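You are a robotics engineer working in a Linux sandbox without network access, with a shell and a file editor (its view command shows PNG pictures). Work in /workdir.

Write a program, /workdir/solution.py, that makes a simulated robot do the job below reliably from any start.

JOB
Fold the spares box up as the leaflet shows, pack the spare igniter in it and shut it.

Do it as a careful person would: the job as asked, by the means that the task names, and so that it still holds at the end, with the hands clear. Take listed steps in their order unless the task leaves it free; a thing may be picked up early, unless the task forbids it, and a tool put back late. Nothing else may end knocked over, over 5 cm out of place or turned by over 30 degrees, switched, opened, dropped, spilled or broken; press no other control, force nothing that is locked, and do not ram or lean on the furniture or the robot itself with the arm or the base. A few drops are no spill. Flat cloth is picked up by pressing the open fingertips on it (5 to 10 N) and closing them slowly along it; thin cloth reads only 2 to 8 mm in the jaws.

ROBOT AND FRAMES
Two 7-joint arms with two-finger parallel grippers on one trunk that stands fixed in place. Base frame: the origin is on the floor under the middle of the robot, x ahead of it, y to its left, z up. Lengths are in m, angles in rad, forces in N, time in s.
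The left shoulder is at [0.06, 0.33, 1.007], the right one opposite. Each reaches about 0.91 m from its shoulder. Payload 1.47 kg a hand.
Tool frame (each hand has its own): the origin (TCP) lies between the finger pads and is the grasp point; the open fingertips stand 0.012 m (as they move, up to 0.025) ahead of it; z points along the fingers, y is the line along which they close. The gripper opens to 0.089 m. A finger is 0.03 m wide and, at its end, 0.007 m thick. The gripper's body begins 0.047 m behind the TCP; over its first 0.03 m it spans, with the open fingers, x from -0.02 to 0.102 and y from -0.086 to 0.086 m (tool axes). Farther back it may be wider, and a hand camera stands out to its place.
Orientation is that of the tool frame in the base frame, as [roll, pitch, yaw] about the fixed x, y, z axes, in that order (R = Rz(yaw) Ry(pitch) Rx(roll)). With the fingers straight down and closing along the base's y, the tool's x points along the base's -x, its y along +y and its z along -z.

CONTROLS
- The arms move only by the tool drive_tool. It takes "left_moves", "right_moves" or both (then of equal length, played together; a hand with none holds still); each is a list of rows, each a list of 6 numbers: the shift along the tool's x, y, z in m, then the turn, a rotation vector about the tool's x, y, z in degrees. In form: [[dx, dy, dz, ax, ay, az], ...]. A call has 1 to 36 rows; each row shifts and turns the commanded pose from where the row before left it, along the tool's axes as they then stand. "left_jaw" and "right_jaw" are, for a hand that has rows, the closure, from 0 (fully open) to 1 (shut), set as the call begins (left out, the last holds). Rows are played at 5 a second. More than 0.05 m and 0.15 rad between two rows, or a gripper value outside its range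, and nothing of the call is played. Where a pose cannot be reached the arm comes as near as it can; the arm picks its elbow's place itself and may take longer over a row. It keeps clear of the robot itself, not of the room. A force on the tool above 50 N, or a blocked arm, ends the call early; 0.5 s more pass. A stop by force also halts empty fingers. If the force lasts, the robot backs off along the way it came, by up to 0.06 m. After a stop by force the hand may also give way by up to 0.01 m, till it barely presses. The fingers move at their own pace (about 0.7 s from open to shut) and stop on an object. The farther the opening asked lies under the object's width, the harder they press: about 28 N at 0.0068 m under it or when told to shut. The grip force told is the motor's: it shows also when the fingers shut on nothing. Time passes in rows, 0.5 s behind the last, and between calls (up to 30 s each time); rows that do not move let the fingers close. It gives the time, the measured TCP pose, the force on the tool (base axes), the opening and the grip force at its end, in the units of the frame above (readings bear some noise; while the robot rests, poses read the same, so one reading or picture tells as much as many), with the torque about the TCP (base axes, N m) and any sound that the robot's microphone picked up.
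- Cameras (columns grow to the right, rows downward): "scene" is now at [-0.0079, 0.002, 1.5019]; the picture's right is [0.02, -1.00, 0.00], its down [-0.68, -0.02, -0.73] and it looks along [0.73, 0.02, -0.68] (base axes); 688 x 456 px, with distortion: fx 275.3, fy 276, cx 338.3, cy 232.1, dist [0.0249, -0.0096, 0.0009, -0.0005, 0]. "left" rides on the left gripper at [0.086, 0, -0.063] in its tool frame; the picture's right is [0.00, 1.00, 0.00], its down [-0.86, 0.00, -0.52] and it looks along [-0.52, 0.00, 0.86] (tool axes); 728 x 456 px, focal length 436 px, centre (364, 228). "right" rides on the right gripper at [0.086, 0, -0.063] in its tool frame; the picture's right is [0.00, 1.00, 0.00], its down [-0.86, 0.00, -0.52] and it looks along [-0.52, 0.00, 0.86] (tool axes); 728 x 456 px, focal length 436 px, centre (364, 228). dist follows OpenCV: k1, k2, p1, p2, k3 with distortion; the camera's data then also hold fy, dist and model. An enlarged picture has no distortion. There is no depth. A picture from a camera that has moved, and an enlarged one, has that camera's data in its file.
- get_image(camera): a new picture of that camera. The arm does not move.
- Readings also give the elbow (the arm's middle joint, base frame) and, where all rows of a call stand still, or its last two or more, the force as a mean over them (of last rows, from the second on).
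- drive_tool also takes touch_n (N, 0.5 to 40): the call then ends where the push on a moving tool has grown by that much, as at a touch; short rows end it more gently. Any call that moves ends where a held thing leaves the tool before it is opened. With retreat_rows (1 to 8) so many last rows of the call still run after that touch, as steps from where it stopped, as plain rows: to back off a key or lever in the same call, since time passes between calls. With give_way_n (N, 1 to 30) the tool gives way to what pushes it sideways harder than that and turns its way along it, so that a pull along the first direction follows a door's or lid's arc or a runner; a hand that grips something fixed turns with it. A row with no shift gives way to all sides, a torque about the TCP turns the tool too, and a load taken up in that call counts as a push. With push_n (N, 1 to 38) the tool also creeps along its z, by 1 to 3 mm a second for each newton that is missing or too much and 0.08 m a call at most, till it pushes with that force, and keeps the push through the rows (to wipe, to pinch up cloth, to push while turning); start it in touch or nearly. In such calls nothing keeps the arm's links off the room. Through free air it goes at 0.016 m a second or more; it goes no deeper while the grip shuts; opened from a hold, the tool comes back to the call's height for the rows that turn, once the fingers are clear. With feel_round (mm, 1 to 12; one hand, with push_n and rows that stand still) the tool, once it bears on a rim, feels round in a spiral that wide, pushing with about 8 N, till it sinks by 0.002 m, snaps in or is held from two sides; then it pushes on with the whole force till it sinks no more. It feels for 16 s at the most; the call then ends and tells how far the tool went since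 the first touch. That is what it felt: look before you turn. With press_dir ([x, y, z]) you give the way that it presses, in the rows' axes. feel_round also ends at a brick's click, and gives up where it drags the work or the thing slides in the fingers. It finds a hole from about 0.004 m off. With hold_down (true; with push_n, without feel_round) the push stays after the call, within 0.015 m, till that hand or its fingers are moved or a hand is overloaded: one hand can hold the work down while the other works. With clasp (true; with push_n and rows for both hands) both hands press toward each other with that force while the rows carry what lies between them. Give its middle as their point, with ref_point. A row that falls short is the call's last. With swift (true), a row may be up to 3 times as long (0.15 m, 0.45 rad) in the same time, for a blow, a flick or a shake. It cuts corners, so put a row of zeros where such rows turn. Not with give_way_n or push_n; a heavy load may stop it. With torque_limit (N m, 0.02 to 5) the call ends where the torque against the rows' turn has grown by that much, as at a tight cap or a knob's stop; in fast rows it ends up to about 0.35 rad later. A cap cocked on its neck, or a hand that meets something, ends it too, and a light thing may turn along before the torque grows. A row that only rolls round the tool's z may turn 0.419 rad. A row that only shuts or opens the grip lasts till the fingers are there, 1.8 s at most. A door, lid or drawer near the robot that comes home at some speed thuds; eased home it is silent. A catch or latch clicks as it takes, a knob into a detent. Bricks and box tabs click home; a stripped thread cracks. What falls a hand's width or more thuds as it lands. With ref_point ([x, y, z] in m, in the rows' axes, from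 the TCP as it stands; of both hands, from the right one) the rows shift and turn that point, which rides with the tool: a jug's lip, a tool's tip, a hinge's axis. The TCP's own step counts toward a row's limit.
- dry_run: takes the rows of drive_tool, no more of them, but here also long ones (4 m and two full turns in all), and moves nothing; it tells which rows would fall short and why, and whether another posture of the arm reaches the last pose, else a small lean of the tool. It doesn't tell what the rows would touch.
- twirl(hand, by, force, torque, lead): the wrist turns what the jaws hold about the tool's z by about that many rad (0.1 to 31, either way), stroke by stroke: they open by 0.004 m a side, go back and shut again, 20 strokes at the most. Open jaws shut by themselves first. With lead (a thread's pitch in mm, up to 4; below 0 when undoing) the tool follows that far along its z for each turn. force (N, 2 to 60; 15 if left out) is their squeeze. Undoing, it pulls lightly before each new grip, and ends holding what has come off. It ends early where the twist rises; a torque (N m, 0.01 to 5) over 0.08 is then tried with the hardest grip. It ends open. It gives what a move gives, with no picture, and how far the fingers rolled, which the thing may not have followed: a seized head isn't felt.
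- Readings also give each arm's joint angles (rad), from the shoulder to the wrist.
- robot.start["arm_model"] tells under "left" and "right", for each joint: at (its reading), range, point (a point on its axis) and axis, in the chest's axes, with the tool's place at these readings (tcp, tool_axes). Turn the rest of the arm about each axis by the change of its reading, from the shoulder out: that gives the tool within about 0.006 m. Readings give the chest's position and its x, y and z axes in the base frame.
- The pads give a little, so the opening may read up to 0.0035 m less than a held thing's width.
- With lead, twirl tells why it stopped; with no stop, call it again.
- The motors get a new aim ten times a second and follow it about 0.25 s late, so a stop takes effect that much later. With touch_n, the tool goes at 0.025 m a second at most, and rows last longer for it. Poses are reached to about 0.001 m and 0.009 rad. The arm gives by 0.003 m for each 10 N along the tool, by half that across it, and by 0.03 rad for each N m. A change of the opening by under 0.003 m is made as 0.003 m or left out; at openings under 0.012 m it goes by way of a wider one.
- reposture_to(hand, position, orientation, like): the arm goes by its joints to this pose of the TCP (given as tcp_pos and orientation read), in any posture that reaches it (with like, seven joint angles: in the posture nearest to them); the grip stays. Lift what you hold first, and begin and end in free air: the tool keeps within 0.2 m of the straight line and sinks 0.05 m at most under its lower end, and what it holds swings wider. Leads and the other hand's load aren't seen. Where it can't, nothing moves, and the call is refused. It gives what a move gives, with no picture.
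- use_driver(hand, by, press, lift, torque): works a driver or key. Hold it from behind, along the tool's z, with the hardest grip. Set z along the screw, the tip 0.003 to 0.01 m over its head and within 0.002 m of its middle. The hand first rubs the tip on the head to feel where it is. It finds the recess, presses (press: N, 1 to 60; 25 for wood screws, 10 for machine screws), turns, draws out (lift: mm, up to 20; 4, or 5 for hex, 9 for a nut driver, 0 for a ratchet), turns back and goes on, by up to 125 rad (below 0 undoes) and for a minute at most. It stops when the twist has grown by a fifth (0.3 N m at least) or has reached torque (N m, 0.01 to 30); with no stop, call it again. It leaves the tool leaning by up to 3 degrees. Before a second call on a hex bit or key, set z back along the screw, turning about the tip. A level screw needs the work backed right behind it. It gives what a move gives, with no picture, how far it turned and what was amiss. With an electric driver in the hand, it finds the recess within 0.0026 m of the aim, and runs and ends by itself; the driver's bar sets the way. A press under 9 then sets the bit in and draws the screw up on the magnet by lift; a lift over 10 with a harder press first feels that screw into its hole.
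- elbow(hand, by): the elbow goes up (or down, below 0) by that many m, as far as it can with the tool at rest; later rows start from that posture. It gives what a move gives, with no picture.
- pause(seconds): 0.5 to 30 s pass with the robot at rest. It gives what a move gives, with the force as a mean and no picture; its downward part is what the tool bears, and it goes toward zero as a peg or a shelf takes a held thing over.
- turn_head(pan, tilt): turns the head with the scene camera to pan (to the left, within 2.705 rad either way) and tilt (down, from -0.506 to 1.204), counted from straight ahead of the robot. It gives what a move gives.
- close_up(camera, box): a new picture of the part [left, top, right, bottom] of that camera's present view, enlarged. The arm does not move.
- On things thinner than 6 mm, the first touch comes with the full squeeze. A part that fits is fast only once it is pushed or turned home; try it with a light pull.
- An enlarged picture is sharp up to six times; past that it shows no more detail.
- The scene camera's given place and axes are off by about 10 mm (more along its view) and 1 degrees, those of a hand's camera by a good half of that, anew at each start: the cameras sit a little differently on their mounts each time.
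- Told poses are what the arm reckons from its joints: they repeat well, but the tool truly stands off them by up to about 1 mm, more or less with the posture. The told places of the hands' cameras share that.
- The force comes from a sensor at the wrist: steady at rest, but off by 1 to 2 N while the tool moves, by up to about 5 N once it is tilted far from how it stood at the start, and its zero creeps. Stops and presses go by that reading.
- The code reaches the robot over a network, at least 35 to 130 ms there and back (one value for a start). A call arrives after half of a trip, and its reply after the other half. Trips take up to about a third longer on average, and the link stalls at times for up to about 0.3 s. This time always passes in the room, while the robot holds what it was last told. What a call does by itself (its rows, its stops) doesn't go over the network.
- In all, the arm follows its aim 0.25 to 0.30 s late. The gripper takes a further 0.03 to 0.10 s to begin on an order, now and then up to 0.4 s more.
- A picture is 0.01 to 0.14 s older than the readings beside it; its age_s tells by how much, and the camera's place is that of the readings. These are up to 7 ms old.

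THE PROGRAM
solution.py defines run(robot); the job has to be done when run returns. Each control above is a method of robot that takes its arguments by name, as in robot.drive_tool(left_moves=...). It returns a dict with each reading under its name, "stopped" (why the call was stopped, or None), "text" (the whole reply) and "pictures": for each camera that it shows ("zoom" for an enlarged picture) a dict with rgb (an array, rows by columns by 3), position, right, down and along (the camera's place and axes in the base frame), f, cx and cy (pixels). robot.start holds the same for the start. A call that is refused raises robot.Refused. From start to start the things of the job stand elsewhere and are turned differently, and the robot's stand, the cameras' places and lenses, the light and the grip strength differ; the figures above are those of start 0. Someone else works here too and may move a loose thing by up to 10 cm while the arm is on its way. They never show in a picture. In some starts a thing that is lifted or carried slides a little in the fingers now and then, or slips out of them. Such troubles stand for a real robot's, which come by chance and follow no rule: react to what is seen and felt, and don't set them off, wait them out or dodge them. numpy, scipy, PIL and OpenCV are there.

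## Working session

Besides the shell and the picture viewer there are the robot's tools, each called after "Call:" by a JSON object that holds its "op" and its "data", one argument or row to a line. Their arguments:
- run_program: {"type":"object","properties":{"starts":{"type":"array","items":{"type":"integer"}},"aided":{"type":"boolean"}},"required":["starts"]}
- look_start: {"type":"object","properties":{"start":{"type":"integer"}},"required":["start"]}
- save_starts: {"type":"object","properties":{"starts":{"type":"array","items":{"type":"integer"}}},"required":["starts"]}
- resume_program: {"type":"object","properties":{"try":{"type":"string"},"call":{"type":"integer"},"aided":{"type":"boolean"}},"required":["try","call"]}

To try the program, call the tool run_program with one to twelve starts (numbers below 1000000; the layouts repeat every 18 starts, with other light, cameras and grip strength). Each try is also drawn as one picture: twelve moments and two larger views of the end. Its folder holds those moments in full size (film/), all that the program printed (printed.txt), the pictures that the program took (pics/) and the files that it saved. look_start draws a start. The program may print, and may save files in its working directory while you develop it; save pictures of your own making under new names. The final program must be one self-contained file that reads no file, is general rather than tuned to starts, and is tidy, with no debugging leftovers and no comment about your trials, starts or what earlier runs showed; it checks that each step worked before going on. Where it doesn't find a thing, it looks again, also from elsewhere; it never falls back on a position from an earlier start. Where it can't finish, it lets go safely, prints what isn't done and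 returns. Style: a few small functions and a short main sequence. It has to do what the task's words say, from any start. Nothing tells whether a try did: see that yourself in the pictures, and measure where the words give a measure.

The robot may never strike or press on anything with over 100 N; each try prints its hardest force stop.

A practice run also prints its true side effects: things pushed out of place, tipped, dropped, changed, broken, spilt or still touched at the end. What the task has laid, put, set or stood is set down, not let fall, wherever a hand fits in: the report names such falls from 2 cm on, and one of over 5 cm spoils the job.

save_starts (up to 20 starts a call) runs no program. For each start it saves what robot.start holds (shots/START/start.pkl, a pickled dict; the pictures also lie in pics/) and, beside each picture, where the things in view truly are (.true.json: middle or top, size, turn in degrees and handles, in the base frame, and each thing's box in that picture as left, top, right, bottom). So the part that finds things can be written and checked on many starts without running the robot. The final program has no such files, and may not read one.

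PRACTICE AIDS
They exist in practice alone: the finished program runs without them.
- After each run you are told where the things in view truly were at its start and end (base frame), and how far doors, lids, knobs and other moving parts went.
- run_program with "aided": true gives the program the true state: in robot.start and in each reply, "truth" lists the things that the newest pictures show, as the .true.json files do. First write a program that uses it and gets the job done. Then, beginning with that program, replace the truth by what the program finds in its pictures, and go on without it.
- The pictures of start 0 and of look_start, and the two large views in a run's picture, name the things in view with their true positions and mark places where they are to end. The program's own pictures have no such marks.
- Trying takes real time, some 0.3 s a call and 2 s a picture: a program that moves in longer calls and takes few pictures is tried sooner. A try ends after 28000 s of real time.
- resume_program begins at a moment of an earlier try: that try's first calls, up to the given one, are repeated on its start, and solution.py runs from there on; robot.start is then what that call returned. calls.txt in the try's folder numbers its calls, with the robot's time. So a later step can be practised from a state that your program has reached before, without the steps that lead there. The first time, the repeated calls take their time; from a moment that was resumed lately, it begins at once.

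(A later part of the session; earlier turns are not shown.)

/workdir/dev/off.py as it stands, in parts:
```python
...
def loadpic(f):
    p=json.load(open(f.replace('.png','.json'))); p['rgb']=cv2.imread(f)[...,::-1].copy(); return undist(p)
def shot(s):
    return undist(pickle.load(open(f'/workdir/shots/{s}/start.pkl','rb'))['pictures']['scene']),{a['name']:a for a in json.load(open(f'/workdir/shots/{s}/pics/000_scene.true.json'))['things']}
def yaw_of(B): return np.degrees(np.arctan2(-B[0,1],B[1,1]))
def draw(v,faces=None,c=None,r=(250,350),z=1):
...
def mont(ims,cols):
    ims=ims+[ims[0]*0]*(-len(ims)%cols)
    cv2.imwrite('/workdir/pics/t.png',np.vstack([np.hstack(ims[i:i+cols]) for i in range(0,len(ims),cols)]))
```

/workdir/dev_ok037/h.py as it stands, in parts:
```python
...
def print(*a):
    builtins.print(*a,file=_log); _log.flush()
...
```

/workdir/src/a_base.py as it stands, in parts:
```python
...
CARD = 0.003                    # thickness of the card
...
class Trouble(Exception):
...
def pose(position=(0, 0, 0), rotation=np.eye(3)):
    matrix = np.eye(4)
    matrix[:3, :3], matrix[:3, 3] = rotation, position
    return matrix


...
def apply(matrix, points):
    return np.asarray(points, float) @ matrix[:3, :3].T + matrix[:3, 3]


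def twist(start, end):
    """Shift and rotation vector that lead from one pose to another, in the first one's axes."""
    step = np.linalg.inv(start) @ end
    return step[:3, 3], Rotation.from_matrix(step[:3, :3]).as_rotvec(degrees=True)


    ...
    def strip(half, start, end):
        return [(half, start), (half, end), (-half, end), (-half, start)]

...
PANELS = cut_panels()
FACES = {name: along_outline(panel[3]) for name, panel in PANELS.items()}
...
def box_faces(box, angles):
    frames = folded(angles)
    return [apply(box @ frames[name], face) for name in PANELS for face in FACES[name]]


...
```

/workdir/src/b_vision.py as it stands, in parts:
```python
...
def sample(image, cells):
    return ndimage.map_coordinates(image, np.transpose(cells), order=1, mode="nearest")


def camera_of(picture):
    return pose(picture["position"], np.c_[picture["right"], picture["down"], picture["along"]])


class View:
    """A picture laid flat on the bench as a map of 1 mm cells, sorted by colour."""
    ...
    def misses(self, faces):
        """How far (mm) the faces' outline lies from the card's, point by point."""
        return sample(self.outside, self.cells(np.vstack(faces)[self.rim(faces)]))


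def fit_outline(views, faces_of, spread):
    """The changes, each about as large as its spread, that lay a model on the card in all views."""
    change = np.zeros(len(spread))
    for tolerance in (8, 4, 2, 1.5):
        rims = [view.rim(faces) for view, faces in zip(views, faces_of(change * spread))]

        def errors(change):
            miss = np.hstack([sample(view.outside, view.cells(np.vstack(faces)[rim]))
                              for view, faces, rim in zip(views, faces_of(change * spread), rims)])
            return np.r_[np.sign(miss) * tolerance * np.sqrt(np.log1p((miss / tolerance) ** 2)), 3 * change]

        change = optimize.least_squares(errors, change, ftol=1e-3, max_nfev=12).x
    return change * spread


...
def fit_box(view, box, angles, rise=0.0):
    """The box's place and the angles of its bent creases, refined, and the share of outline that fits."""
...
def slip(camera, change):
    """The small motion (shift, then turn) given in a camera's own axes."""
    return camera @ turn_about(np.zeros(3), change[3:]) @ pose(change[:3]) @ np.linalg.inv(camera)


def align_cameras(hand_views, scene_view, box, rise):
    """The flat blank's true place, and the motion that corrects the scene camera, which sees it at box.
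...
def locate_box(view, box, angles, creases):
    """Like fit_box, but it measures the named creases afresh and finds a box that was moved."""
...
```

```bash
cd /workdir && for s in 2 12; do echo "## $s"; sed -n '/== park/,$p' runs/040_start$s/log.txt | grep -E 'look|drag_to_stand:7(3[5-9]|4[0-2]) |TROUB' | cut -c1-150 | awk '!(/look/ && ++n%2==1)' | head -44; done; echo; sed -n '/== park/,$p' runs/040_start4/log.txt | cut -c1-170; grep -n "job.go({hand: \[move" solution.py
```

```text
## 2
    . 57 drag_to_stand:741 F [ 0.1  0.1 -0.3] A [ 0.2 -0.3  0.3] o 0.0 0.0  | [-1.5 -0.2  2.   2.6  0.4  0.5  0.3] [-1.3  0.5  1.4  2.6 -1.   0.7  0.8
  !!OFF 57 drag_to_stand:741 left 261 [-1.3  0.5  1.4  2.6 -1.   0.7  0.8]
  !!OFF 57 drag_to_stand:741 right 89 [-1.5 -0.2  2.   2.6  0.4  0.5  0.3]
    . 58 drag_to_stand:741 F [ 0.1  0.1 -0.1] A [ 0.2 -0.1  0.2] o 0.0 0.0  | [-1.5 -0.2  2.1  2.6  0.4  0.5  0.2] [-1.5  0.5  1.6  2.7 -1.   0.6  1. 
  !!OFF 58 drag_to_stand:741 left 39 [-1.5  0.5  1.6  2.7 -1.   0.6  1. ]
   look 61 err [-0.3 -0.1 -0.3] 0.1 off [31.5 -0.5] -41.1
    . 71 drag_to_stand:741 F [-1.6 -1.1  5. ] A [ 0.3 -0.   0.2] o 0.0 0.0  | [-1.7 -0.2  2.2  2.6  0.3  0.5  0.2] [-1.5  0.5  1.5  2.7 -0.9  0.6  0.9
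  !!OFF 71 drag_to_stand:741 left 221 [-1.5  0.5  1.5  2.7 -0.9  0.6  0.9]
  !!OFF 71 drag_to_stand:741 right 76 [-1.7 -0.2  2.2  2.6  0.3  0.5  0.2]
   look 74 err [-0.5  0.  -0.3] -0.3 off [43.3  0.7] -22.5
    . 84 drag_to_stand:741 F [-3.  -1.   8.2] A [0.3 0.  0.3] o 0.0 0.0  | [-1.8 -0.1  2.3  2.6  0.2  0.4  0.3] [-1.5  0.4  1.5  2.7 -0.9  0.6  0.9]
  !!OFF 84 drag_to_stand:741 left 150 [-1.5  0.4  1.5  2.7 -0.9  0.6  0.9]
   look 87 err [ 0.1 -0.4 -0.3] 0.6 off [34.9 -3.7] -15.5
    . 97 drag_to_stand:741 F [-0.8 -0.8  5.7] A [1.9 0.6 3. ] o 0.0 0.0  | [-1.8 -0.1  2.3  2.6  0.3  0.4  0.3] [-1.4  0.4  1.5  2.7 -0.8  0.6  0.9]
  !!OFF 97 drag_to_stand:741 left 110 [-1.4  0.4  1.5  2.7 -0.8  0.6  0.9]
   look 100 err [ 0.2  0.3 -0.3] -0.0 off [27.  -2.1] -11.2
    . 110 drag_to_stand:741 F [-0.4 -0.3  5.4] A [2.3 0.3 3.7] o 0.0 0.0  | [-1.7 -0.1  2.3  2.6  0.3  0.4  0.3] [-1.4  0.4  1.5  2.7 -0.8  0.6  0.8]
  !!OFF 110 drag_to_stand:741 left 81 [-1.4  0.4  1.5  2.7 -0.8  0.6  0.8]
   look 113 err [ 0.  -0.8 -0.3] 0.6 off [20.8 -2.1] -8.5
    . 123 drag_to_stand:741 F [0.  0.4 5.3] A [2.1 0.4 3.7] o 0.0 0.0  | [-1.7 -0.2  2.2  2.6  0.3  0.4  0.3] [-1.4  0.3  1.5  2.7 -0.8  0.5  0.8]
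  !!OFF 123 drag_to_stand:741 left 61 [-1.4  0.3  1.5  2.7 -0.8  0.5  0.8]
   look 126 err [-0.4 -0.  -0.3] 0.7 off [15.4 -1.4] -6.5
    . 136 drag_to_stand:741 F [0.1 0.3 5.6] A [ 0.9 -0.5  1.6] o 0.0 0.0  | [-1.6 -0.2  2.2  2.6  0.3  0.4  0.3] [-1.4  0.3  1.5  2.7 -0.7  0.5  0.8]
  !!OFF 136 drag_to_stand:741 left 47 [-1.4  0.3  1.5  2.7 -0.7  0.5  0.8]
   look 139 err [-0.6  0.3 -0.3] 0.6 off [13.2 -1. ] -5.5
    . 149 drag_to_stand:741 F [-0.4 -0.7  4.1] A [2.4 0.  3.8] o 0.0 0.0  | [-1.5 -0.2  2.1  2.6  0.4  0.5  0.2] [-1.4  0.3  1.5  2.7 -0.7  0.5  0.7]
  !!OFF 149 drag_to_stand:741 left 40 [-1.4  0.3  1.5  2.7 -0.7  0.5  0.7]
   look 152 err [-0.4 -0.3 -0.3] 0.1 off [ 9.5 -0.6] -4.0
  !!TROUBLE 152 drag_to_stand the blank would not slide to its stand
## 12
    . 48 drag_to_stand:741 F [1.7 2.7 5.3] A [-0.2  1.2  3.8] o 0.0 0.0  | [ 0.   0.5  0.7  2.2 -0.5  0.6  1. ] [-0.3  0.1  0.2  2.6 -0.   0.4 -0.1]
  !!OFF 48 drag_to_stand:741 left 243 [-0.3  0.1  0.2  2.6 -0.   0.4 -0.1]
  !!OFF 48 drag_to_stand:741 right 175 [ 0.   0.5  0.7  2.2 -0.5  0.6  1. ]
    . 49 drag_to_stand:741 F [1.  2.9 5.5] A [0.7 0.8 2.9] o 0.0 0.0  | [-0.   0.5  0.7  2.2 -0.5  0.6  1. ] [-0.3  0.1  0.2  2.7 -0.   0.4 -0.1]
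   look 52 err [-1.6  0.1 -0.2] 0.1 off [66.5 48.6] -1.7
    . 62 drag_to_stand:741 F [2.1 1.9 7.3] A [-0.2 -0.  -0.1] o 0.0 0.0  | [-0.   0.5  0.7  2.2 -0.5  0.6  1.1] [-0.3  0.1  0.2  2.6 -0.   0.4 -0.1]
  !!OFF 62 drag_to_stand:741 left 92 [-0.3  0.1  0.2  2.6 -0.   0.4 -0.1]
  !!OFF 62 drag_to_stand:741 right 79 [-0.   0.5  0.7  2.2 -0.5  0.6  1.1]
   look 65 err [-1.2 -0.1 -0.2] 0.3 off [27.   9.3] -5.5
    . 75 drag_to_stand:741 F [1.  0.1 7.4] A [0.9 0.4 2.5] o 0.0 0.0  | [-0.   0.5  0.7  2.2 -0.5  0.6  1.1] [-0.3  0.1  0.1  2.6 -0.   0.4 -0.1]
  !!OFF 75 drag_to_stand:741 left 55 [-0.3  0.1  0.1  2.6 -0.   0.4 -0.1]
   look 78 err [-1.3 -0.  -0.2] 0.4 off [13.9  2.3] -4.4
    . 88 drag_to_stand:741 F [1.5 1.1 5.9] A [ 1.3 -0.1  2.5] o 0.0 0.0  | [-0.   0.5  0.7  2.2 -0.5  0.6  1.1] [-0.2  0.1  0.1  2.6 -0.   0.4 -0.1]
  !!OFF 88 drag_to_stand:741 left 35 [-0.2  0.1  0.1  2.6 -0.   0.4 -0.1]
   look 91 err [-2.  -0.1 -0.2] 0.4 off [9.3 0.3] -3.4
    . 101 drag_to_stand:741 F [-0.1  1.2  6.8] A [-0.2 -0.3  0.1] o 0.0 0.0  | [-0.   0.5  0.7  2.2 -0.5  0.6  1.1] [-0.2  0.1  0.1  2.6 -0.   0.4 -0.
  !!OFF 101 drag_to_stand:741 left 26 [-0.2  0.1  0.1  2.6 -0.   0.4 -0.1]
   look 104 err [-1.5 -0.6 -0.2] 0.3 off [ 8.8 -0.3] -3.5
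    . 114 drag_to_stand:741 F [-1. -1.  8.] A [ 0.9 -0.1  2. ] o 0.0 0.0  | [-0.   0.5  0.7  2.2 -0.5  0.6  1.1] [-0.2  0.1  0.1  2.6 -0.   0.4 -0.1]
  !!OFF 114 drag_to_stand:741 left 26 [-0.2  0.1  0.1  2.6 -0.   0.4 -0.1]
   look 117 err [-1.7 -0.6 -0.2] 0.4 off [ 8.6 -0.3] -3.4
    . 127 drag_to_stand:741 F [-0.8 -1.3  8. ] A [ 1.2 -0.2  2.2] o 0.0 0.0  | [-0.   0.5  0.7  2.2 -0.5  0.6  1.1] [-0.2  0.1  0.   2.6 -0.   0.4 -0.
  !!OFF 127 drag_to_stand:741 left 25 [-0.2  0.1  0.   2.6 -0.   0.4 -0.1]
   look 130 err [-1.2 -0.8 -0.2] -0.4 off [ 8.  -0.4] -3.2
    . 140 drag_to_stand:741 F [-0.9  0.3  7.5] A [ 1.2 -0.3  2.3] o 0.0 0.0  | [-0.   0.5  0.7  2.2 -0.5  0.6  1.1] [-0.1  0.1  0.   2.6 -0.   0.4 -0.
  !!OFF 140 drag_to_stand:741 left 23 [-0.1  0.1  0.   2.6 -0.   0.4 -0.1]
   look 143 err [-1.  -0.7 -0.2] -0.3 off [ 8.3 -0.3] -3.1
  !!TROUBLE 143 drag_to_stand the blank would not slide to its stand

== park_igniter call 38 t 72 err [ 0.5  2.7 -0.6] 0.1 [537.5 278.7 740.2] q
    . 39 arrive:597 F [-0.2 -0.4 -0.1] A [-0.1 -0.5 -0.2] o 0.0 0.0  | [ 0.6  0.7  0.3  1.4 -0.2  1.1  1.3] [-0.5  0.5  0.2  1.6 -0.1  1.  -0.6]
  !!OFF 39 arrive:597 left 311 [-0.5  0.5  0.2  1.6 -0.1  1.  -0.6]
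  !!OFF 39 arrive:597 right 635 [ 0.6  0.7  0.3  1.4 -0.2  1.1  1.3]
   fit q 0.83 
   look 40 err [ 0.2  2.6 -0.6] 0.0 off [ 56.6 229.4] -20.7
    . 41 arrive:601 F [ 0.3  0.1 -0.2] A [-0.2 -0.1 -0.1] o 0.0 0.0  | [ 0.6  0.8  0.3  1.4 -0.3  0.9  1.4] [-0.4  0.7  0.1  1.7 -0.1  0.8 -0.6]
  !!OFF 41 arrive:601 left 94 [-0.4  0.7  0.1  1.7 -0.1  0.8 -0.6]
  !!OFF 41 arrive:601 right 94 [ 0.6  0.8  0.3  1.4 -0.3  0.9  1.4]
    . 42 shift<touch:466 F [ 0.   0.  -0.1] A [0.  0.  0.7] o 0.0 0.0  | [ 0.6  0.8  0.3  1.4 -0.3  0.9  1.4] [-0.4  0.7  0.1  1.7 -0.1  0.8 -0.6]
    . 43 shift<bear:475 F [-0.1 -0.1  0. ] A [-2.4 -1.9  7. ] o 0.0 0.0  | [ 0.6  0.8  0.3  1.4 -0.3  0.9  1.4] [-0.4  0.7  0.1  1.7 -0.1  0.8 -0.6]
    . 44 shift<bear:475 F [0.1 0.  0. ] A [-2.4 -1.   8. ] o 0.0 0.0  | [ 0.6  0.8  0.3  1.4 -0.3  0.9  1.4] [-0.4  0.7  0.1  1.7 -0.1  0.8 -0.6]
    . 45 shift<touch:466 F [ 0.1 -0.4  0.8] A [-0.1 -0.1  0.9] o 0.0 0.0  | [ 0.6  0.8  0.3  1.4 -0.3  0.9  1.4] [-0.4  0.7  0.1  1.7 -0.1  0.8 -0.6]
    . 46 shift<bear:475 F [-1.  -3.2  6.5] A [0.1 0.  0.7] o 0.0 0.0  | [ 0.6  0.8  0.3  1.4 -0.3  0.9  1.4] [-0.4  0.7  0.1  1.7 -0.1  0.8 -0.6]
    . 47 shift<bear:475 F [-0.4 -1.8  7. ] A [0.  0.  0.7] o 0.0 0.0  | [ 0.6  0.8  0.3  1.4 -0.3  0.9  1.4] [-0.4  0.7  0.1  1.7 -0.1  0.8 -0.6]
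    . 48 drag_to_stand:741 F [-1.6  3.   6.8] A [0.6 2.5 5.9] o 0.0 0.0  | [ 0.2  0.4  0.3  2.2 -0.2  0.6  0.8] [-0.1  0.3  0.1  2.4 -0.1  0.5  0. ]
  !!OFF 48 drag_to_stand:741 left 236 [-0.1  0.3  0.1  2.4 -0.1  0.5  0. ]
  !!OFF 48 drag_to_stand:741 right 219 [ 0.2  0.4  0.3  2.2 -0.2  0.6  0.8]
    . 49 drag_to_stand:741 F [-1.8  3.8  7.2] A [0.  2.7 5.9] o 0.0 0.0  | [ 0.1  0.4  0.4  2.2 -0.2  0.6  0.7] [-0.1  0.2  0.2  2.5 -0.1  0.5  0.2]
  !!OFF 49 drag_to_stand:741 left 36 [-0.1  0.2  0.2  2.5 -0.1  0.5  0.2]
  !!OFF 49 drag_to_stand:741 right 28 [ 0.1  0.4  0.4  2.2 -0.2  0.6  0.7]
    . 50 drag_to_stand:743 F [-0.3 -0.   0.2] A [-0.2  0.2  0.2] o 0.0 0.0  | [ 0.1  0.3  0.4  2.2 -0.2  0.6  0.6] [-0.1  0.2  0.2  2.5 -0.1  0.5  0.1]
  !!OFF 50 drag_to_stand:743 right 20 [ 0.1  0.3  0.4  2.2 -0.2  0.6  0.6]
    . 51 leave:587 F [0. 0. 0.] A [-0.4 -0.   0.1] o 0.0 0.0  | [ 0.1  0.1  0.4  2.2 -0.1  0.9  0.5] [-0.1 -0.1  0.2  2.4  0.   0.8  0.1]
  !!OFF 51 leave:587 left 90 [-0.1 -0.1  0.2  2.4  0.   0.8  0.1]
  !!OFF 51 leave:587 right 98 [ 0.1  0.1  0.4  2.2 -0.1  0.9  0.5]
   fit q 0.69 
   fit q 0.67 
    . 54 go_home:591 F [ 0.1  0.  -0.1] A [ 0.2 -0.1 -0.2] o 0.0 0.0  | [ 0.1  0.   0.4  2.  -0.   1.1  0.5] [-0.1 -0.2  0.2  2.3  0.   1.1  0.1]
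  !!OFF 54 go_home:591 left 78 [-0.1 -0.2  0.2  2.3  0.   1.1  0.1]
  !!OFF 54 go_home:591 right 80 [ 0.1  0.   0.4  2.  -0.   1.1  0.5]
    . 55 go_home:592 F [-0.2 -0.   0. ] A [-0.1  0.1  0.1] o 0.0 0.0  | [-0.3 -0.5 -0.1  2.4 -0.1  1.3 -0.3] [-0.3 -0.5 -0.1  2.4 -0.1  1.3 -0.3]
  !!OFF 55 go_home:592 left 209 [-0.3 -0.5 -0.1  2.4 -0.1  1.3 -0.3]
  !!OFF 55 go_home:592 right 379 [-0.3 -0.5 -0.1  2.4 -0.1  1.3 -0.3]
   fit q 0.66 
    . 57 views:625 F [ 0.1 -0.1  0.2] A [ 0.9 -1.4  0.6] o 0.0 88.4  | [-0.3 -0.5 -0.1  2.4 -0.1  1.3 -0.3] [-0.1 -0.9  0.5  2.5  0.2  0.9  0.2]
  !!OFF 57 views:625 left 299 [-0.1 -0.9  0.5  2.5  0.2  0.9  0.2]
    . 59 views:627 F [-0.1 -0.3  0.4] A [-0.2 -0.2  0.1] o 0.0 88.4  | [-0.3 -0.5 -0.1  2.4 -0.1  1.3 -0.3] [-0.3 -0.5 -0.1  2.4 -0.1  1.3 -0.3]
  !!OFF 59 views:627 left 300 [-0.3 -0.5 -0.1  2.4 -0.1  1.3 -0.3]
   fit q 0.46 
    . 60 views:625 F [-0.8 -2.   0.4] A [-0.3 -0.   0.2] o 88.8 88.4  | [-0.1 -0.9  0.5  2.5  0.2  0.9  0.2] [-0.3 -0.5 -0.1  2.4 -0.1  1.3 -0.3]
  !!OFF 60 views:625 right 299 [-0.1 -0.9  0.5  2.5  0.2  0.9  0.2]
    . 62 views:627 F [-0.2 -0.2 -0.3] A [-0.3 -0.1  0.2] o 88.8 88.4  | [-0.2 -0.5 -0.1  2.4 -0.1  1.3 -0.3] [-0.3 -0.5 -0.1  2.4 -0.1  1.3 -0.3]
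  !!OFF 62 views:627 right 300 [-0.2 -0.5 -0.1  2.4 -0.1  1.3 -0.3]
   fit q 0.54 
  !!TROUBLE 62 look the box is not to be seen
    . 63 let_go:815 F [-0.1 -0.3 -0.2] A [ 0.  -0.1  0.2] o 88.8 88.4  | [-0.2 -0.5 -0.1  2.2 -0.1  1.4 -0.3] [-0.3 -0.5 -0.1  2.3 -0.1  1.4 -0.3]
  !!OFF 63 let_go:815 left 36 [-0.3 -0.5 -0.1  2.3 -0.1  1.4 -0.3]
  !!OFF 63 let_go:815 right 39 [-0.2 -0.5 -0.1  2.2 -0.1  1.4 -0.3]
    . 64 leave:587 F [-0.2 -0.   0. ] A [-0.1 -0.1  0.2] o 88.8 88.4  | [-0.2 -0.5 -0.1  2.2 -0.1  1.4 -0.3] [-0.3 -0.5 -0.1  2.3 -0.1  1.4 -0.3]
    . 65 go_home:591 F [0.1 0.  0. ] A [-0.1 -0.1  0.3] o 88.8 88.4  | [-0.2 -0.5 -0.1  2.2 -0.1  1.4 -0.3] [-0.3 -0.5 -0.1  2.3 -0.1  1.4 -0.3]
    . 66 go_home:592 F [ 0.3 -0.5  0.1] A [-0.2 -0.  -0.4] o 88.8 88.4  | [-0.2 -0.5 -0.1  2.4 -0.1  1.3 -0.3] [-0.3 -0.5 -0.1  2.4 -0.1  1.3 -0.3]
  !!OFF 66 go_home:592 left 41 [-0.3 -0.5 -0.1  2.4 -0.1  1.3 -0.3]
  !!OFF 66 go_home:592 right 40 [-0.2 -0.5 -0.1  2.4 -0.1  1.3 -0.3]
END 66 
741:        job.go({hand: [move @ hand.aim() for move in moves] for hand in job.hands}, step=0.008, turn=3)
```

```bash
cd /workdir && ls runs/040_start4/pics | grep png | tail -9; cat > dev/t10.py <<'EOF'
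exec(open('dev/off.py').read())
import ast
run,files=sys.argv[1],sys.argv[2:]
st=ast.literal_eval(open(f'runs/{run}/states.txt').read().strip().split('\n')[-1])[2]
ims=[]
for f in files:
    p=loadpic(f'runs/{run}/pics/{f}.png'); B=np.array(st['stand']); v=View(p,B[2,3],np.array(st['corr']))
    B,a,q=locate_box(v,B,{},()); print(q,B[:3,3]*1000,yaw_of(B))
    ims+=[cv2.resize(p['rgb'][...,::-1],(700,500)),draw(v,box_faces(B,{}))]
mont(ims,2)
EOF
python3 dev/t10.py 040_start4 $(ls runs/040_start4/pics | grep zoom.png | tail -3 | sed 's/.png//' | sed -n '1p;3p')
```

```text
032_zoom.png
034_zoom.png
049_zoom.png
051_zoom.png
066_zoom.png
067_zoom.png
071_zoom.png
074_left.png
078_right.png
0.6886792452830188 [499.4 115.  740.2] -5.382404428314095
0.6559633027522935 [500.  115.6 740.2] -5.3535395639030865
```

View /workdir/pics/t.png

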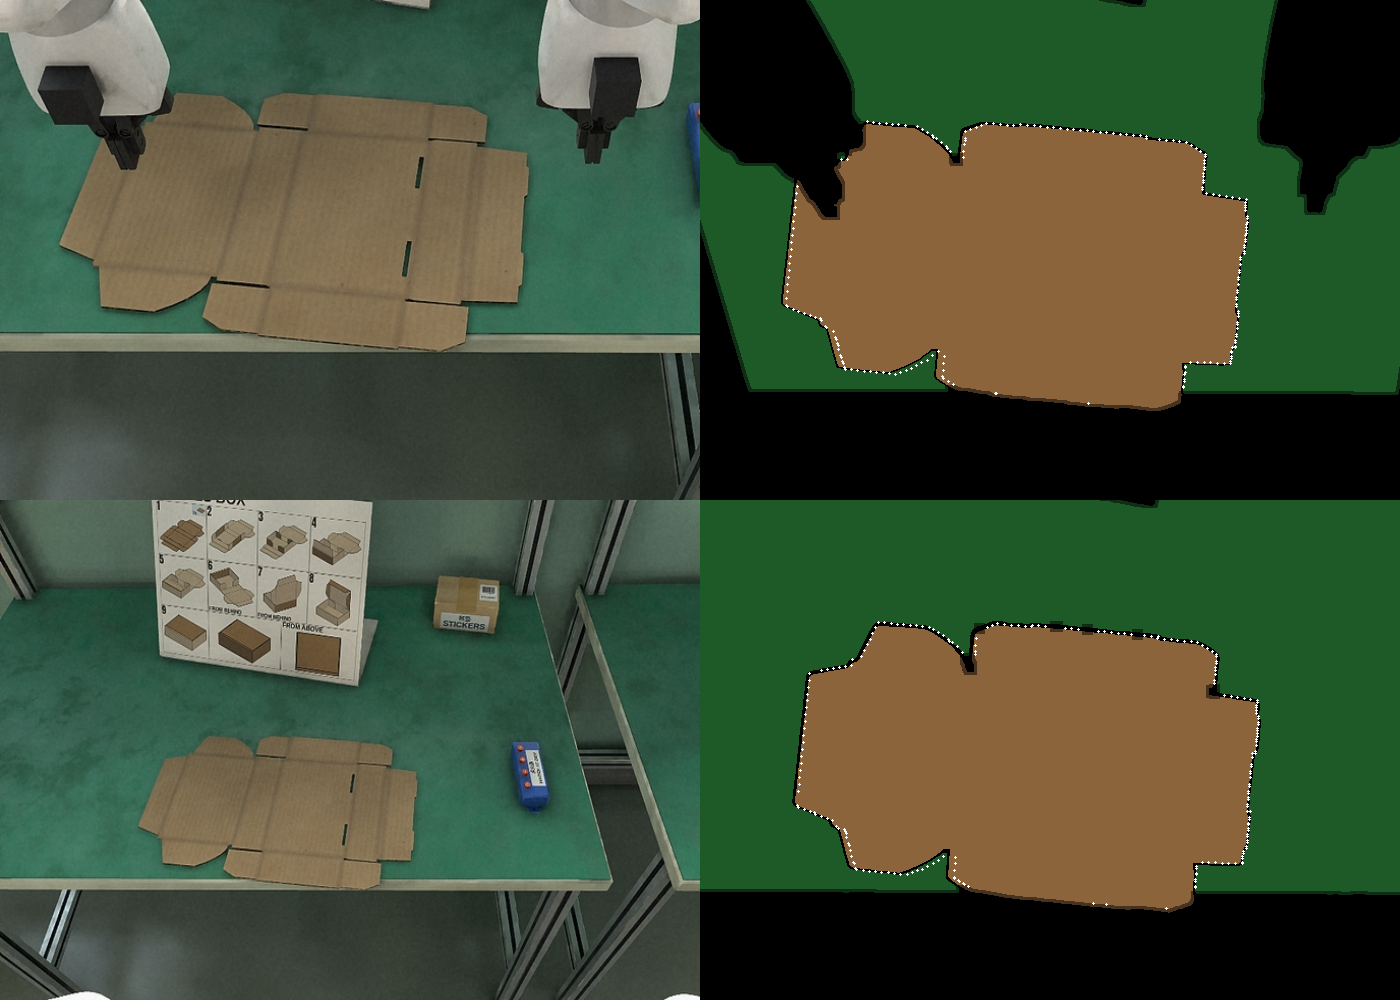

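```bash
cd /workdir && cat > dev/t11.py <<'EOF'
exec(open('dev/off.py').read())
import ast
run,files=sys.argv[1],sys.argv[2:]
S=[ast.literal_eval(l)[2] for l in open(f'runs/{run}/states.txt')]; st=S[-1]
C=np.array(st['corr']); print('corr',twist(np.eye(4),C))
ims=[]
for f,key in zip(files,('box','stand')):
    p=loadpic(f'runs/{run}/pics/{f}.png'); B=np.array(st[key]); v=View(p,B[2,3],C)
    B,a,q=locate_box(v,B,{},()); print(q,B[:3,3]*1000,yaw_of(B),'rms',np.std(v.misses(box_faces(B,{}))),np.mean(v.misses(box_faces(B,{}))))
    ims.append(draw(v,box_faces(B,{})))
    ch=fit_outline([v],lambda c:[box_faces(slip(v.camera,c)@B,{})],np.r_[[0.02]*3,[1.5]*3]); F=box_faces(slip(v.camera,ch)@B,{})
    m=v.misses(F); print(ch[:3]*1000,ch[3:],np.mean(np.abs(m)<3),m.std(),m.mean()); ims.append(draw(v,F))
mont(ims,2)
EOF
ls runs/040_start4/pics | grep png | head -14 | tr '\n' ' '; python3 dev/t11.py 040_start4 051_zoom 066_zoom; grep -E "fit q|==" runs/040_start4/log.txt | head
```

```text
000_left.png 000_right.png 000_scene.png 008_scene.png 009_zoom.png 011_left.png 014_left.png 017_left.png 020_zoom.png 023_zoom.png 031_zoom.png 032_zoom.png 034_zoom.png 049_zoom.png corr (array([-0.,  0.,  0.]), array([ 0.3,  0. , -0.1]))
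0.8348214285714286 [537.2 278.6 740.2] -20.988596754259742 rms 2.0699282 -0.013232214
[-3.2 -3.4 -2.1] [-0.2  0.2 -0.1] 0.8622222222222222 1.889132 -0.22205397
0.6886792452830188 [499.4 115.  740.2] -5.382404428314095 rms 8.470911 -2.0206106
[-0.9 -0.9 -7.7] [-0.1  0.   0.2] 0.7942583732057417 2.1985106 0.014313894
== clear_the_view call 6 t 13 err [  13.  -276.    10.2] 21.0 [550.   0. 750.] q
== find_blank call 7 t 13 err [  0.6 -14.1 -15.1] 0.3 [537.6 261.9 724.7] q
== calibrate call 16 t 30 err [0.7 2.1 4. ] 0.3 [537.7 278.1 743.8] q
   fit q 0.83 
== feel_level call 23 t 45 err [ 0.5  2.7 -0.6] 0.1 [537.5 278.7 740.2] q
== park_igniter call 38 t 72 err [ 0.5  2.7 -0.6] 0.1 [537.5 278.7 740.2] q
   fit q 0.83 
   fit q 0.69 
   fit q 0.67 
   fit q 0.66 
```

View /workdir/pics/t.png

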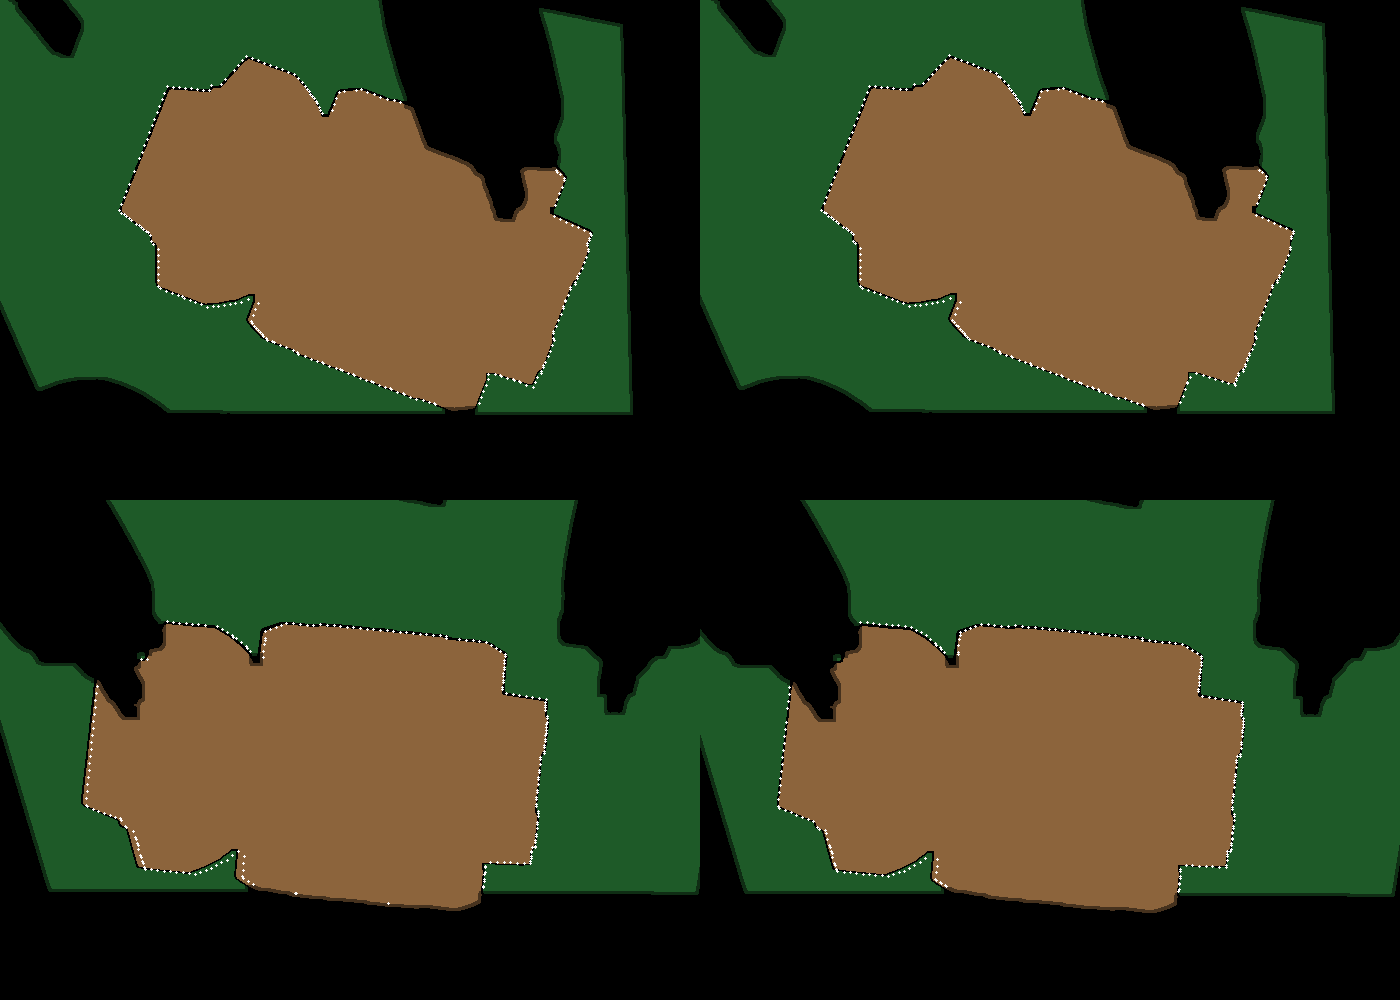

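```bash
cd /workdir && cat > dev/t12.py <<'EOF'
exec(open('dev/off.py').read())
import ast
def rect(p,C,B,k=2):
    cam=C@camera_of(p); K=np.array([[p['f'],0,p['cx']],[0,p['f'],p['cy']],[0,0,1]])
    # image col -> -Y, row -> -X ; top face
    o=apply(B,[0.15,0.3,CARD]); G=np.c_[-B[:3,1]*0.001/k,-B[:3,0]*0.001/k,o-cam[:3,3]]
    im=cv2.warpPerspective(p['rgb'][...,::-1].copy(),K@cam[:3,:3].T@G,(int(490*k),int(300*k)),flags=cv2.INTER_CUBIC|cv2.WARP_INVERSE_MAP)
    im=np.clip(im*1.5,0,255).astype('u1')
    for n,pn in PANELS.items():
        for x,y in FACES[n][1][:,:2]*1000: cv2.circle(im,(int(round((300-y)*k)),int(round((150-x)*k))),1,(255,255,255),-1)
    return im
ims=[]
for run,f in zip(sys.argv[1::2],sys.argv[2::2]):
    st=[ast.literal_eval(l)[2] for l in open(f'runs/{run}/states.txt')][-1]; C=np.array(st['corr'])
    p=loadpic(f'runs/{run}/pics/{f}.png'); B=np.array(st['stand']); v=View(p,B[2,3],C)
    B,a,q=locate_box(v,B,{},()); ch=fit_outline([v],lambda c:[box_faces(slip(v.camera,c)@B,{})],np.r_[[0.02]*3,[1.5]*3]); print(q)
    ims.append(rect(p,C,slip(v.camera,ch)@B,2.4))
mont(ims,1)
EOF
python3 dev/t12.py 040_start4 066_zoom 040_start12 $(ls runs/040_start12/pics | grep zoom.png | tail -1 | sed 's/.png//')
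```

```text
0.6886792452830188
0.9273743016759777
```

View /workdir/pics/t.png

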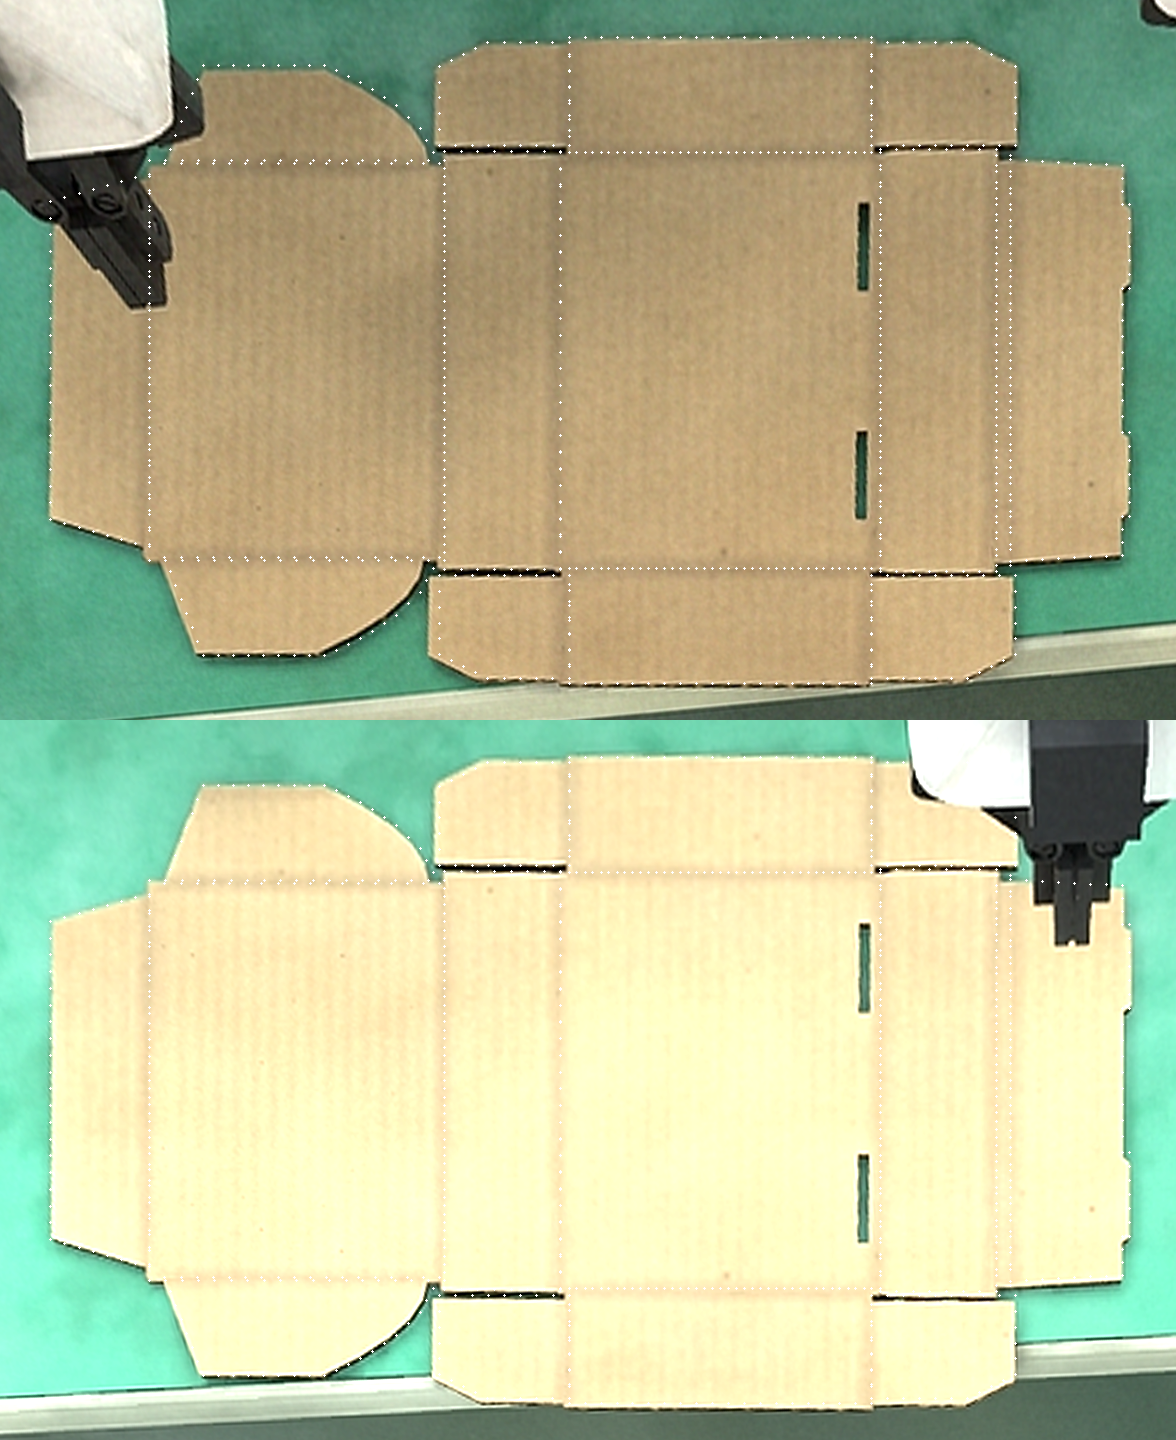

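```bash
cd /workdir && sed -i 's/np.transpose(cells), order=1, mode="nearest")/np.transpose(cells), float, order=1, mode="nearest")/' src/b_vision.py && time python3 dev/t11.py 040_start4 051_zoom 066_zoom && sed -i 's/optimize.least_squares(errors, change, ftol=1e-3, max_nfev=12).x/optimize.least_squares(errors, change, ftol=1e-4, max_nfev=20).x/' src/b_vision.py && time python3 dev/t11.py 040_start4 051_zoom 066_zoom
```

```text
corr (array([-0.,  0.,  0.]), array([ 0.3,  0. , -0.1]))
0.8333333333333334 [537.2 278.6 740.2] -20.97358718557854 rms 2.084612548023185 0.01798118271089092
[-11.4 -15.1 -12.3] [-0.8  0.8 -0.1] 0.9409090909090909 1.4223594289296078 0.0400716504424887
0.7177033492822966 [499.4 115.2 740.2] -5.411031807223469 rms 7.832498363860727 -1.8597085598446528
[-18.4 -16.8 -14.8] [-1.   1.1  0.1] 0.9368932038834952 1.4818014575315936 -0.004915873010540405
corr (array([-0.,  0.,  0.]), array([ 0.3,  0. , -0.1]))
0.8362831858407079 [537.2 278.6 740.2] -20.969550635680953 rms 2.079828670026735 -0.017669483161394516
[-11.2 -14.8 -12.1] [-0.8  0.8 -0.1] 0.9357798165137615 1.445876370861039 0.05298807548852695
0.6926605504587156 [499.4 115.  740.2] -5.417317721704303 rms 8.369774138315774 -2.040947171224825
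[-17.6 -15.8 -14.3] [-1.   1.1  0.1] 0.9420289855072463 1.4920410661639358 -0.007565648709582793
real	0m1.318s
user	0m1.469s
sys	0m0.095s

real	0m1.374s
user	0m1.515s
sys	0m0.088s
```

```bash
cd /workdir && cat > dev/t13.py <<'EOF'
exec(open('dev/off.py').read())
import ast,os
for run in ['038_start8','039_start2','039_start9','039_start11','039_start12','040_start2','040_start4','040_start11','040_start12']:
    S=[ast.literal_eval(l) for l in open(f'runs/{run}/states.txt')]; B=np.array([s[2] for s in S if s[1]=='find_blank'][0]['box'])
    fs=sorted(glob.glob(f'runs/{run}/pics/*.png')); H=[f for f in fs if ('left' in f or 'right' in f) and '000_' not in f][:3]; Z=[f for f in fs if 'zoom' in f and f>H[-1]][0]
    t=shot(int(run.split('start')[1]))[1]['spares box']; z=B[2,3]; t0=time.time()
    sv=View(loadpic(Z),z); box,_,q=fit_box(sv,B,{},0.03); hv=[View(loadpic(f),z) for f in H]
    T,C=align_cameras(hv,sv,box,0.03); e1=(T[:3,3]-np.r_[t['centre'][:2],0.74])*1000
    R=pose([0,0,0.74-T[2,3]]); T=R@T; C=R@C
    sv=View(loadpic(Z),0.74,C); box,_,q2=fit_box(sv,T,{},0); hv=[View(loadpic(f),0.74) for f in H]
    T2,C2=align_cameras(hv,sv,box,0.0); C2=C2@C; e2=(T2[:3,3]-np.r_[t['centre'][:2],0.74])*1000
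    print(run,'q %.2f %.2f'%(q,q2),e1,'%.1f'%((yaw_of(T)-t['yaw']+90)%180-90),e2,'%.1f'%((yaw_of(T2)-t['yaw']+90)%180-90),twist(np.eye(4),C)[1],twist(np.eye(4),C2)[1],'%.1fs'%(time.time()-t0))
    if run in('040_start4','040_start12','040_start2'):
        tr={'040_start4':(0.498,0.115),'040_start12':(0.436,0.115),'040_start2':(0.389,-0.005)}[run]
        f=[f for f in fs if 'zoom' in f][-1]
        for c in (C,C2):
            b,_,q=locate_box(View(loadpic(f),0.74,c),np.array(S[-1][2]['stand']),{},()); print('     stand',(b[:2,3]-tr)*1000,q)
EOF
python3 dev/t13.py
```

```text
038_start8 q 0.87 0.95 [-0.5 -1.1 -5.3] -0.3 [-0.6 -1.1  0. ] -0.4 [ 0.9 -0.5  1. ] [ 1.  -0.5  1.1] 0.9s
039_start2 q 0.97 0.98 [-0.2 -0.1 -3.8] -0.0 [-0.3 -0.1  0. ] -0.0 [0.5 0.1 0.5] [0.5 0.2 0.5] 0.9s
039_start9 q 0.89 0.94 [  0.5   1.  -14.4] 0.7 [0.2 1.  0. ] 0.6 [ 0.4 -0.6  0.3] [ 0.5 -0.7  0.3] 0.9s
039_start11 q 0.95 0.94 [-0.2  1.5 15.6] -0.4 [-0.1  1.5  0. ] -0.4 [0.5 0.1 0.5] [0.6 0.1 0.6] 0.8s
039_start12 q 0.72 0.95 [-1.4 -0.2  1.4] 0.0 [-1.5 -0.2  0. ] 0.0 [ 1.   0.4 -0.7] [ 1.   0.4 -0.7] 0.9s
040_start2 q 0.96 0.98 [-0.3  0.2 -4.1] -0.2 [-0.3  0.2  0. ] -0.2 [0.4 0.1 0.4] [0.4 0.  0.4] 0.9s
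     stand [-0.7 -0.2] 0.8811881188118812
     stand [-0.7 -0.2] 0.8666666666666667
040_start4 q 0.78 0.96 [0.7 2.1 7. ] 0.4 [0.7 2.1 0. ] 0.4 [ 1.1 -0.8  0.6] [ 1.1 -1.   0.7] 0.9s
     stand [1.6 1.8] 0.8909952606635071
     stand [1.8 2.3] 0.9095238095238095
040_start11 q 0.95 0.95 [-0.2  1.7 15.2] -0.4 [0.  1.7 0. ] -0.4 [0.5 0.1 0.6] [0.6 0.1 0.6] 0.9s
040_start12 q 0.74 0.94 [-0.9  0.1  1.3] 0.2 [-0.9  0.1  0. ] 0.2 [ 0.9  0.4 -0.6] [ 1.   0.4 -0.6] 0.9s
     stand [-1.2 -0.4] 0.9171270718232044
     stand [-1.2 -0.3] 0.9285714285714286
```

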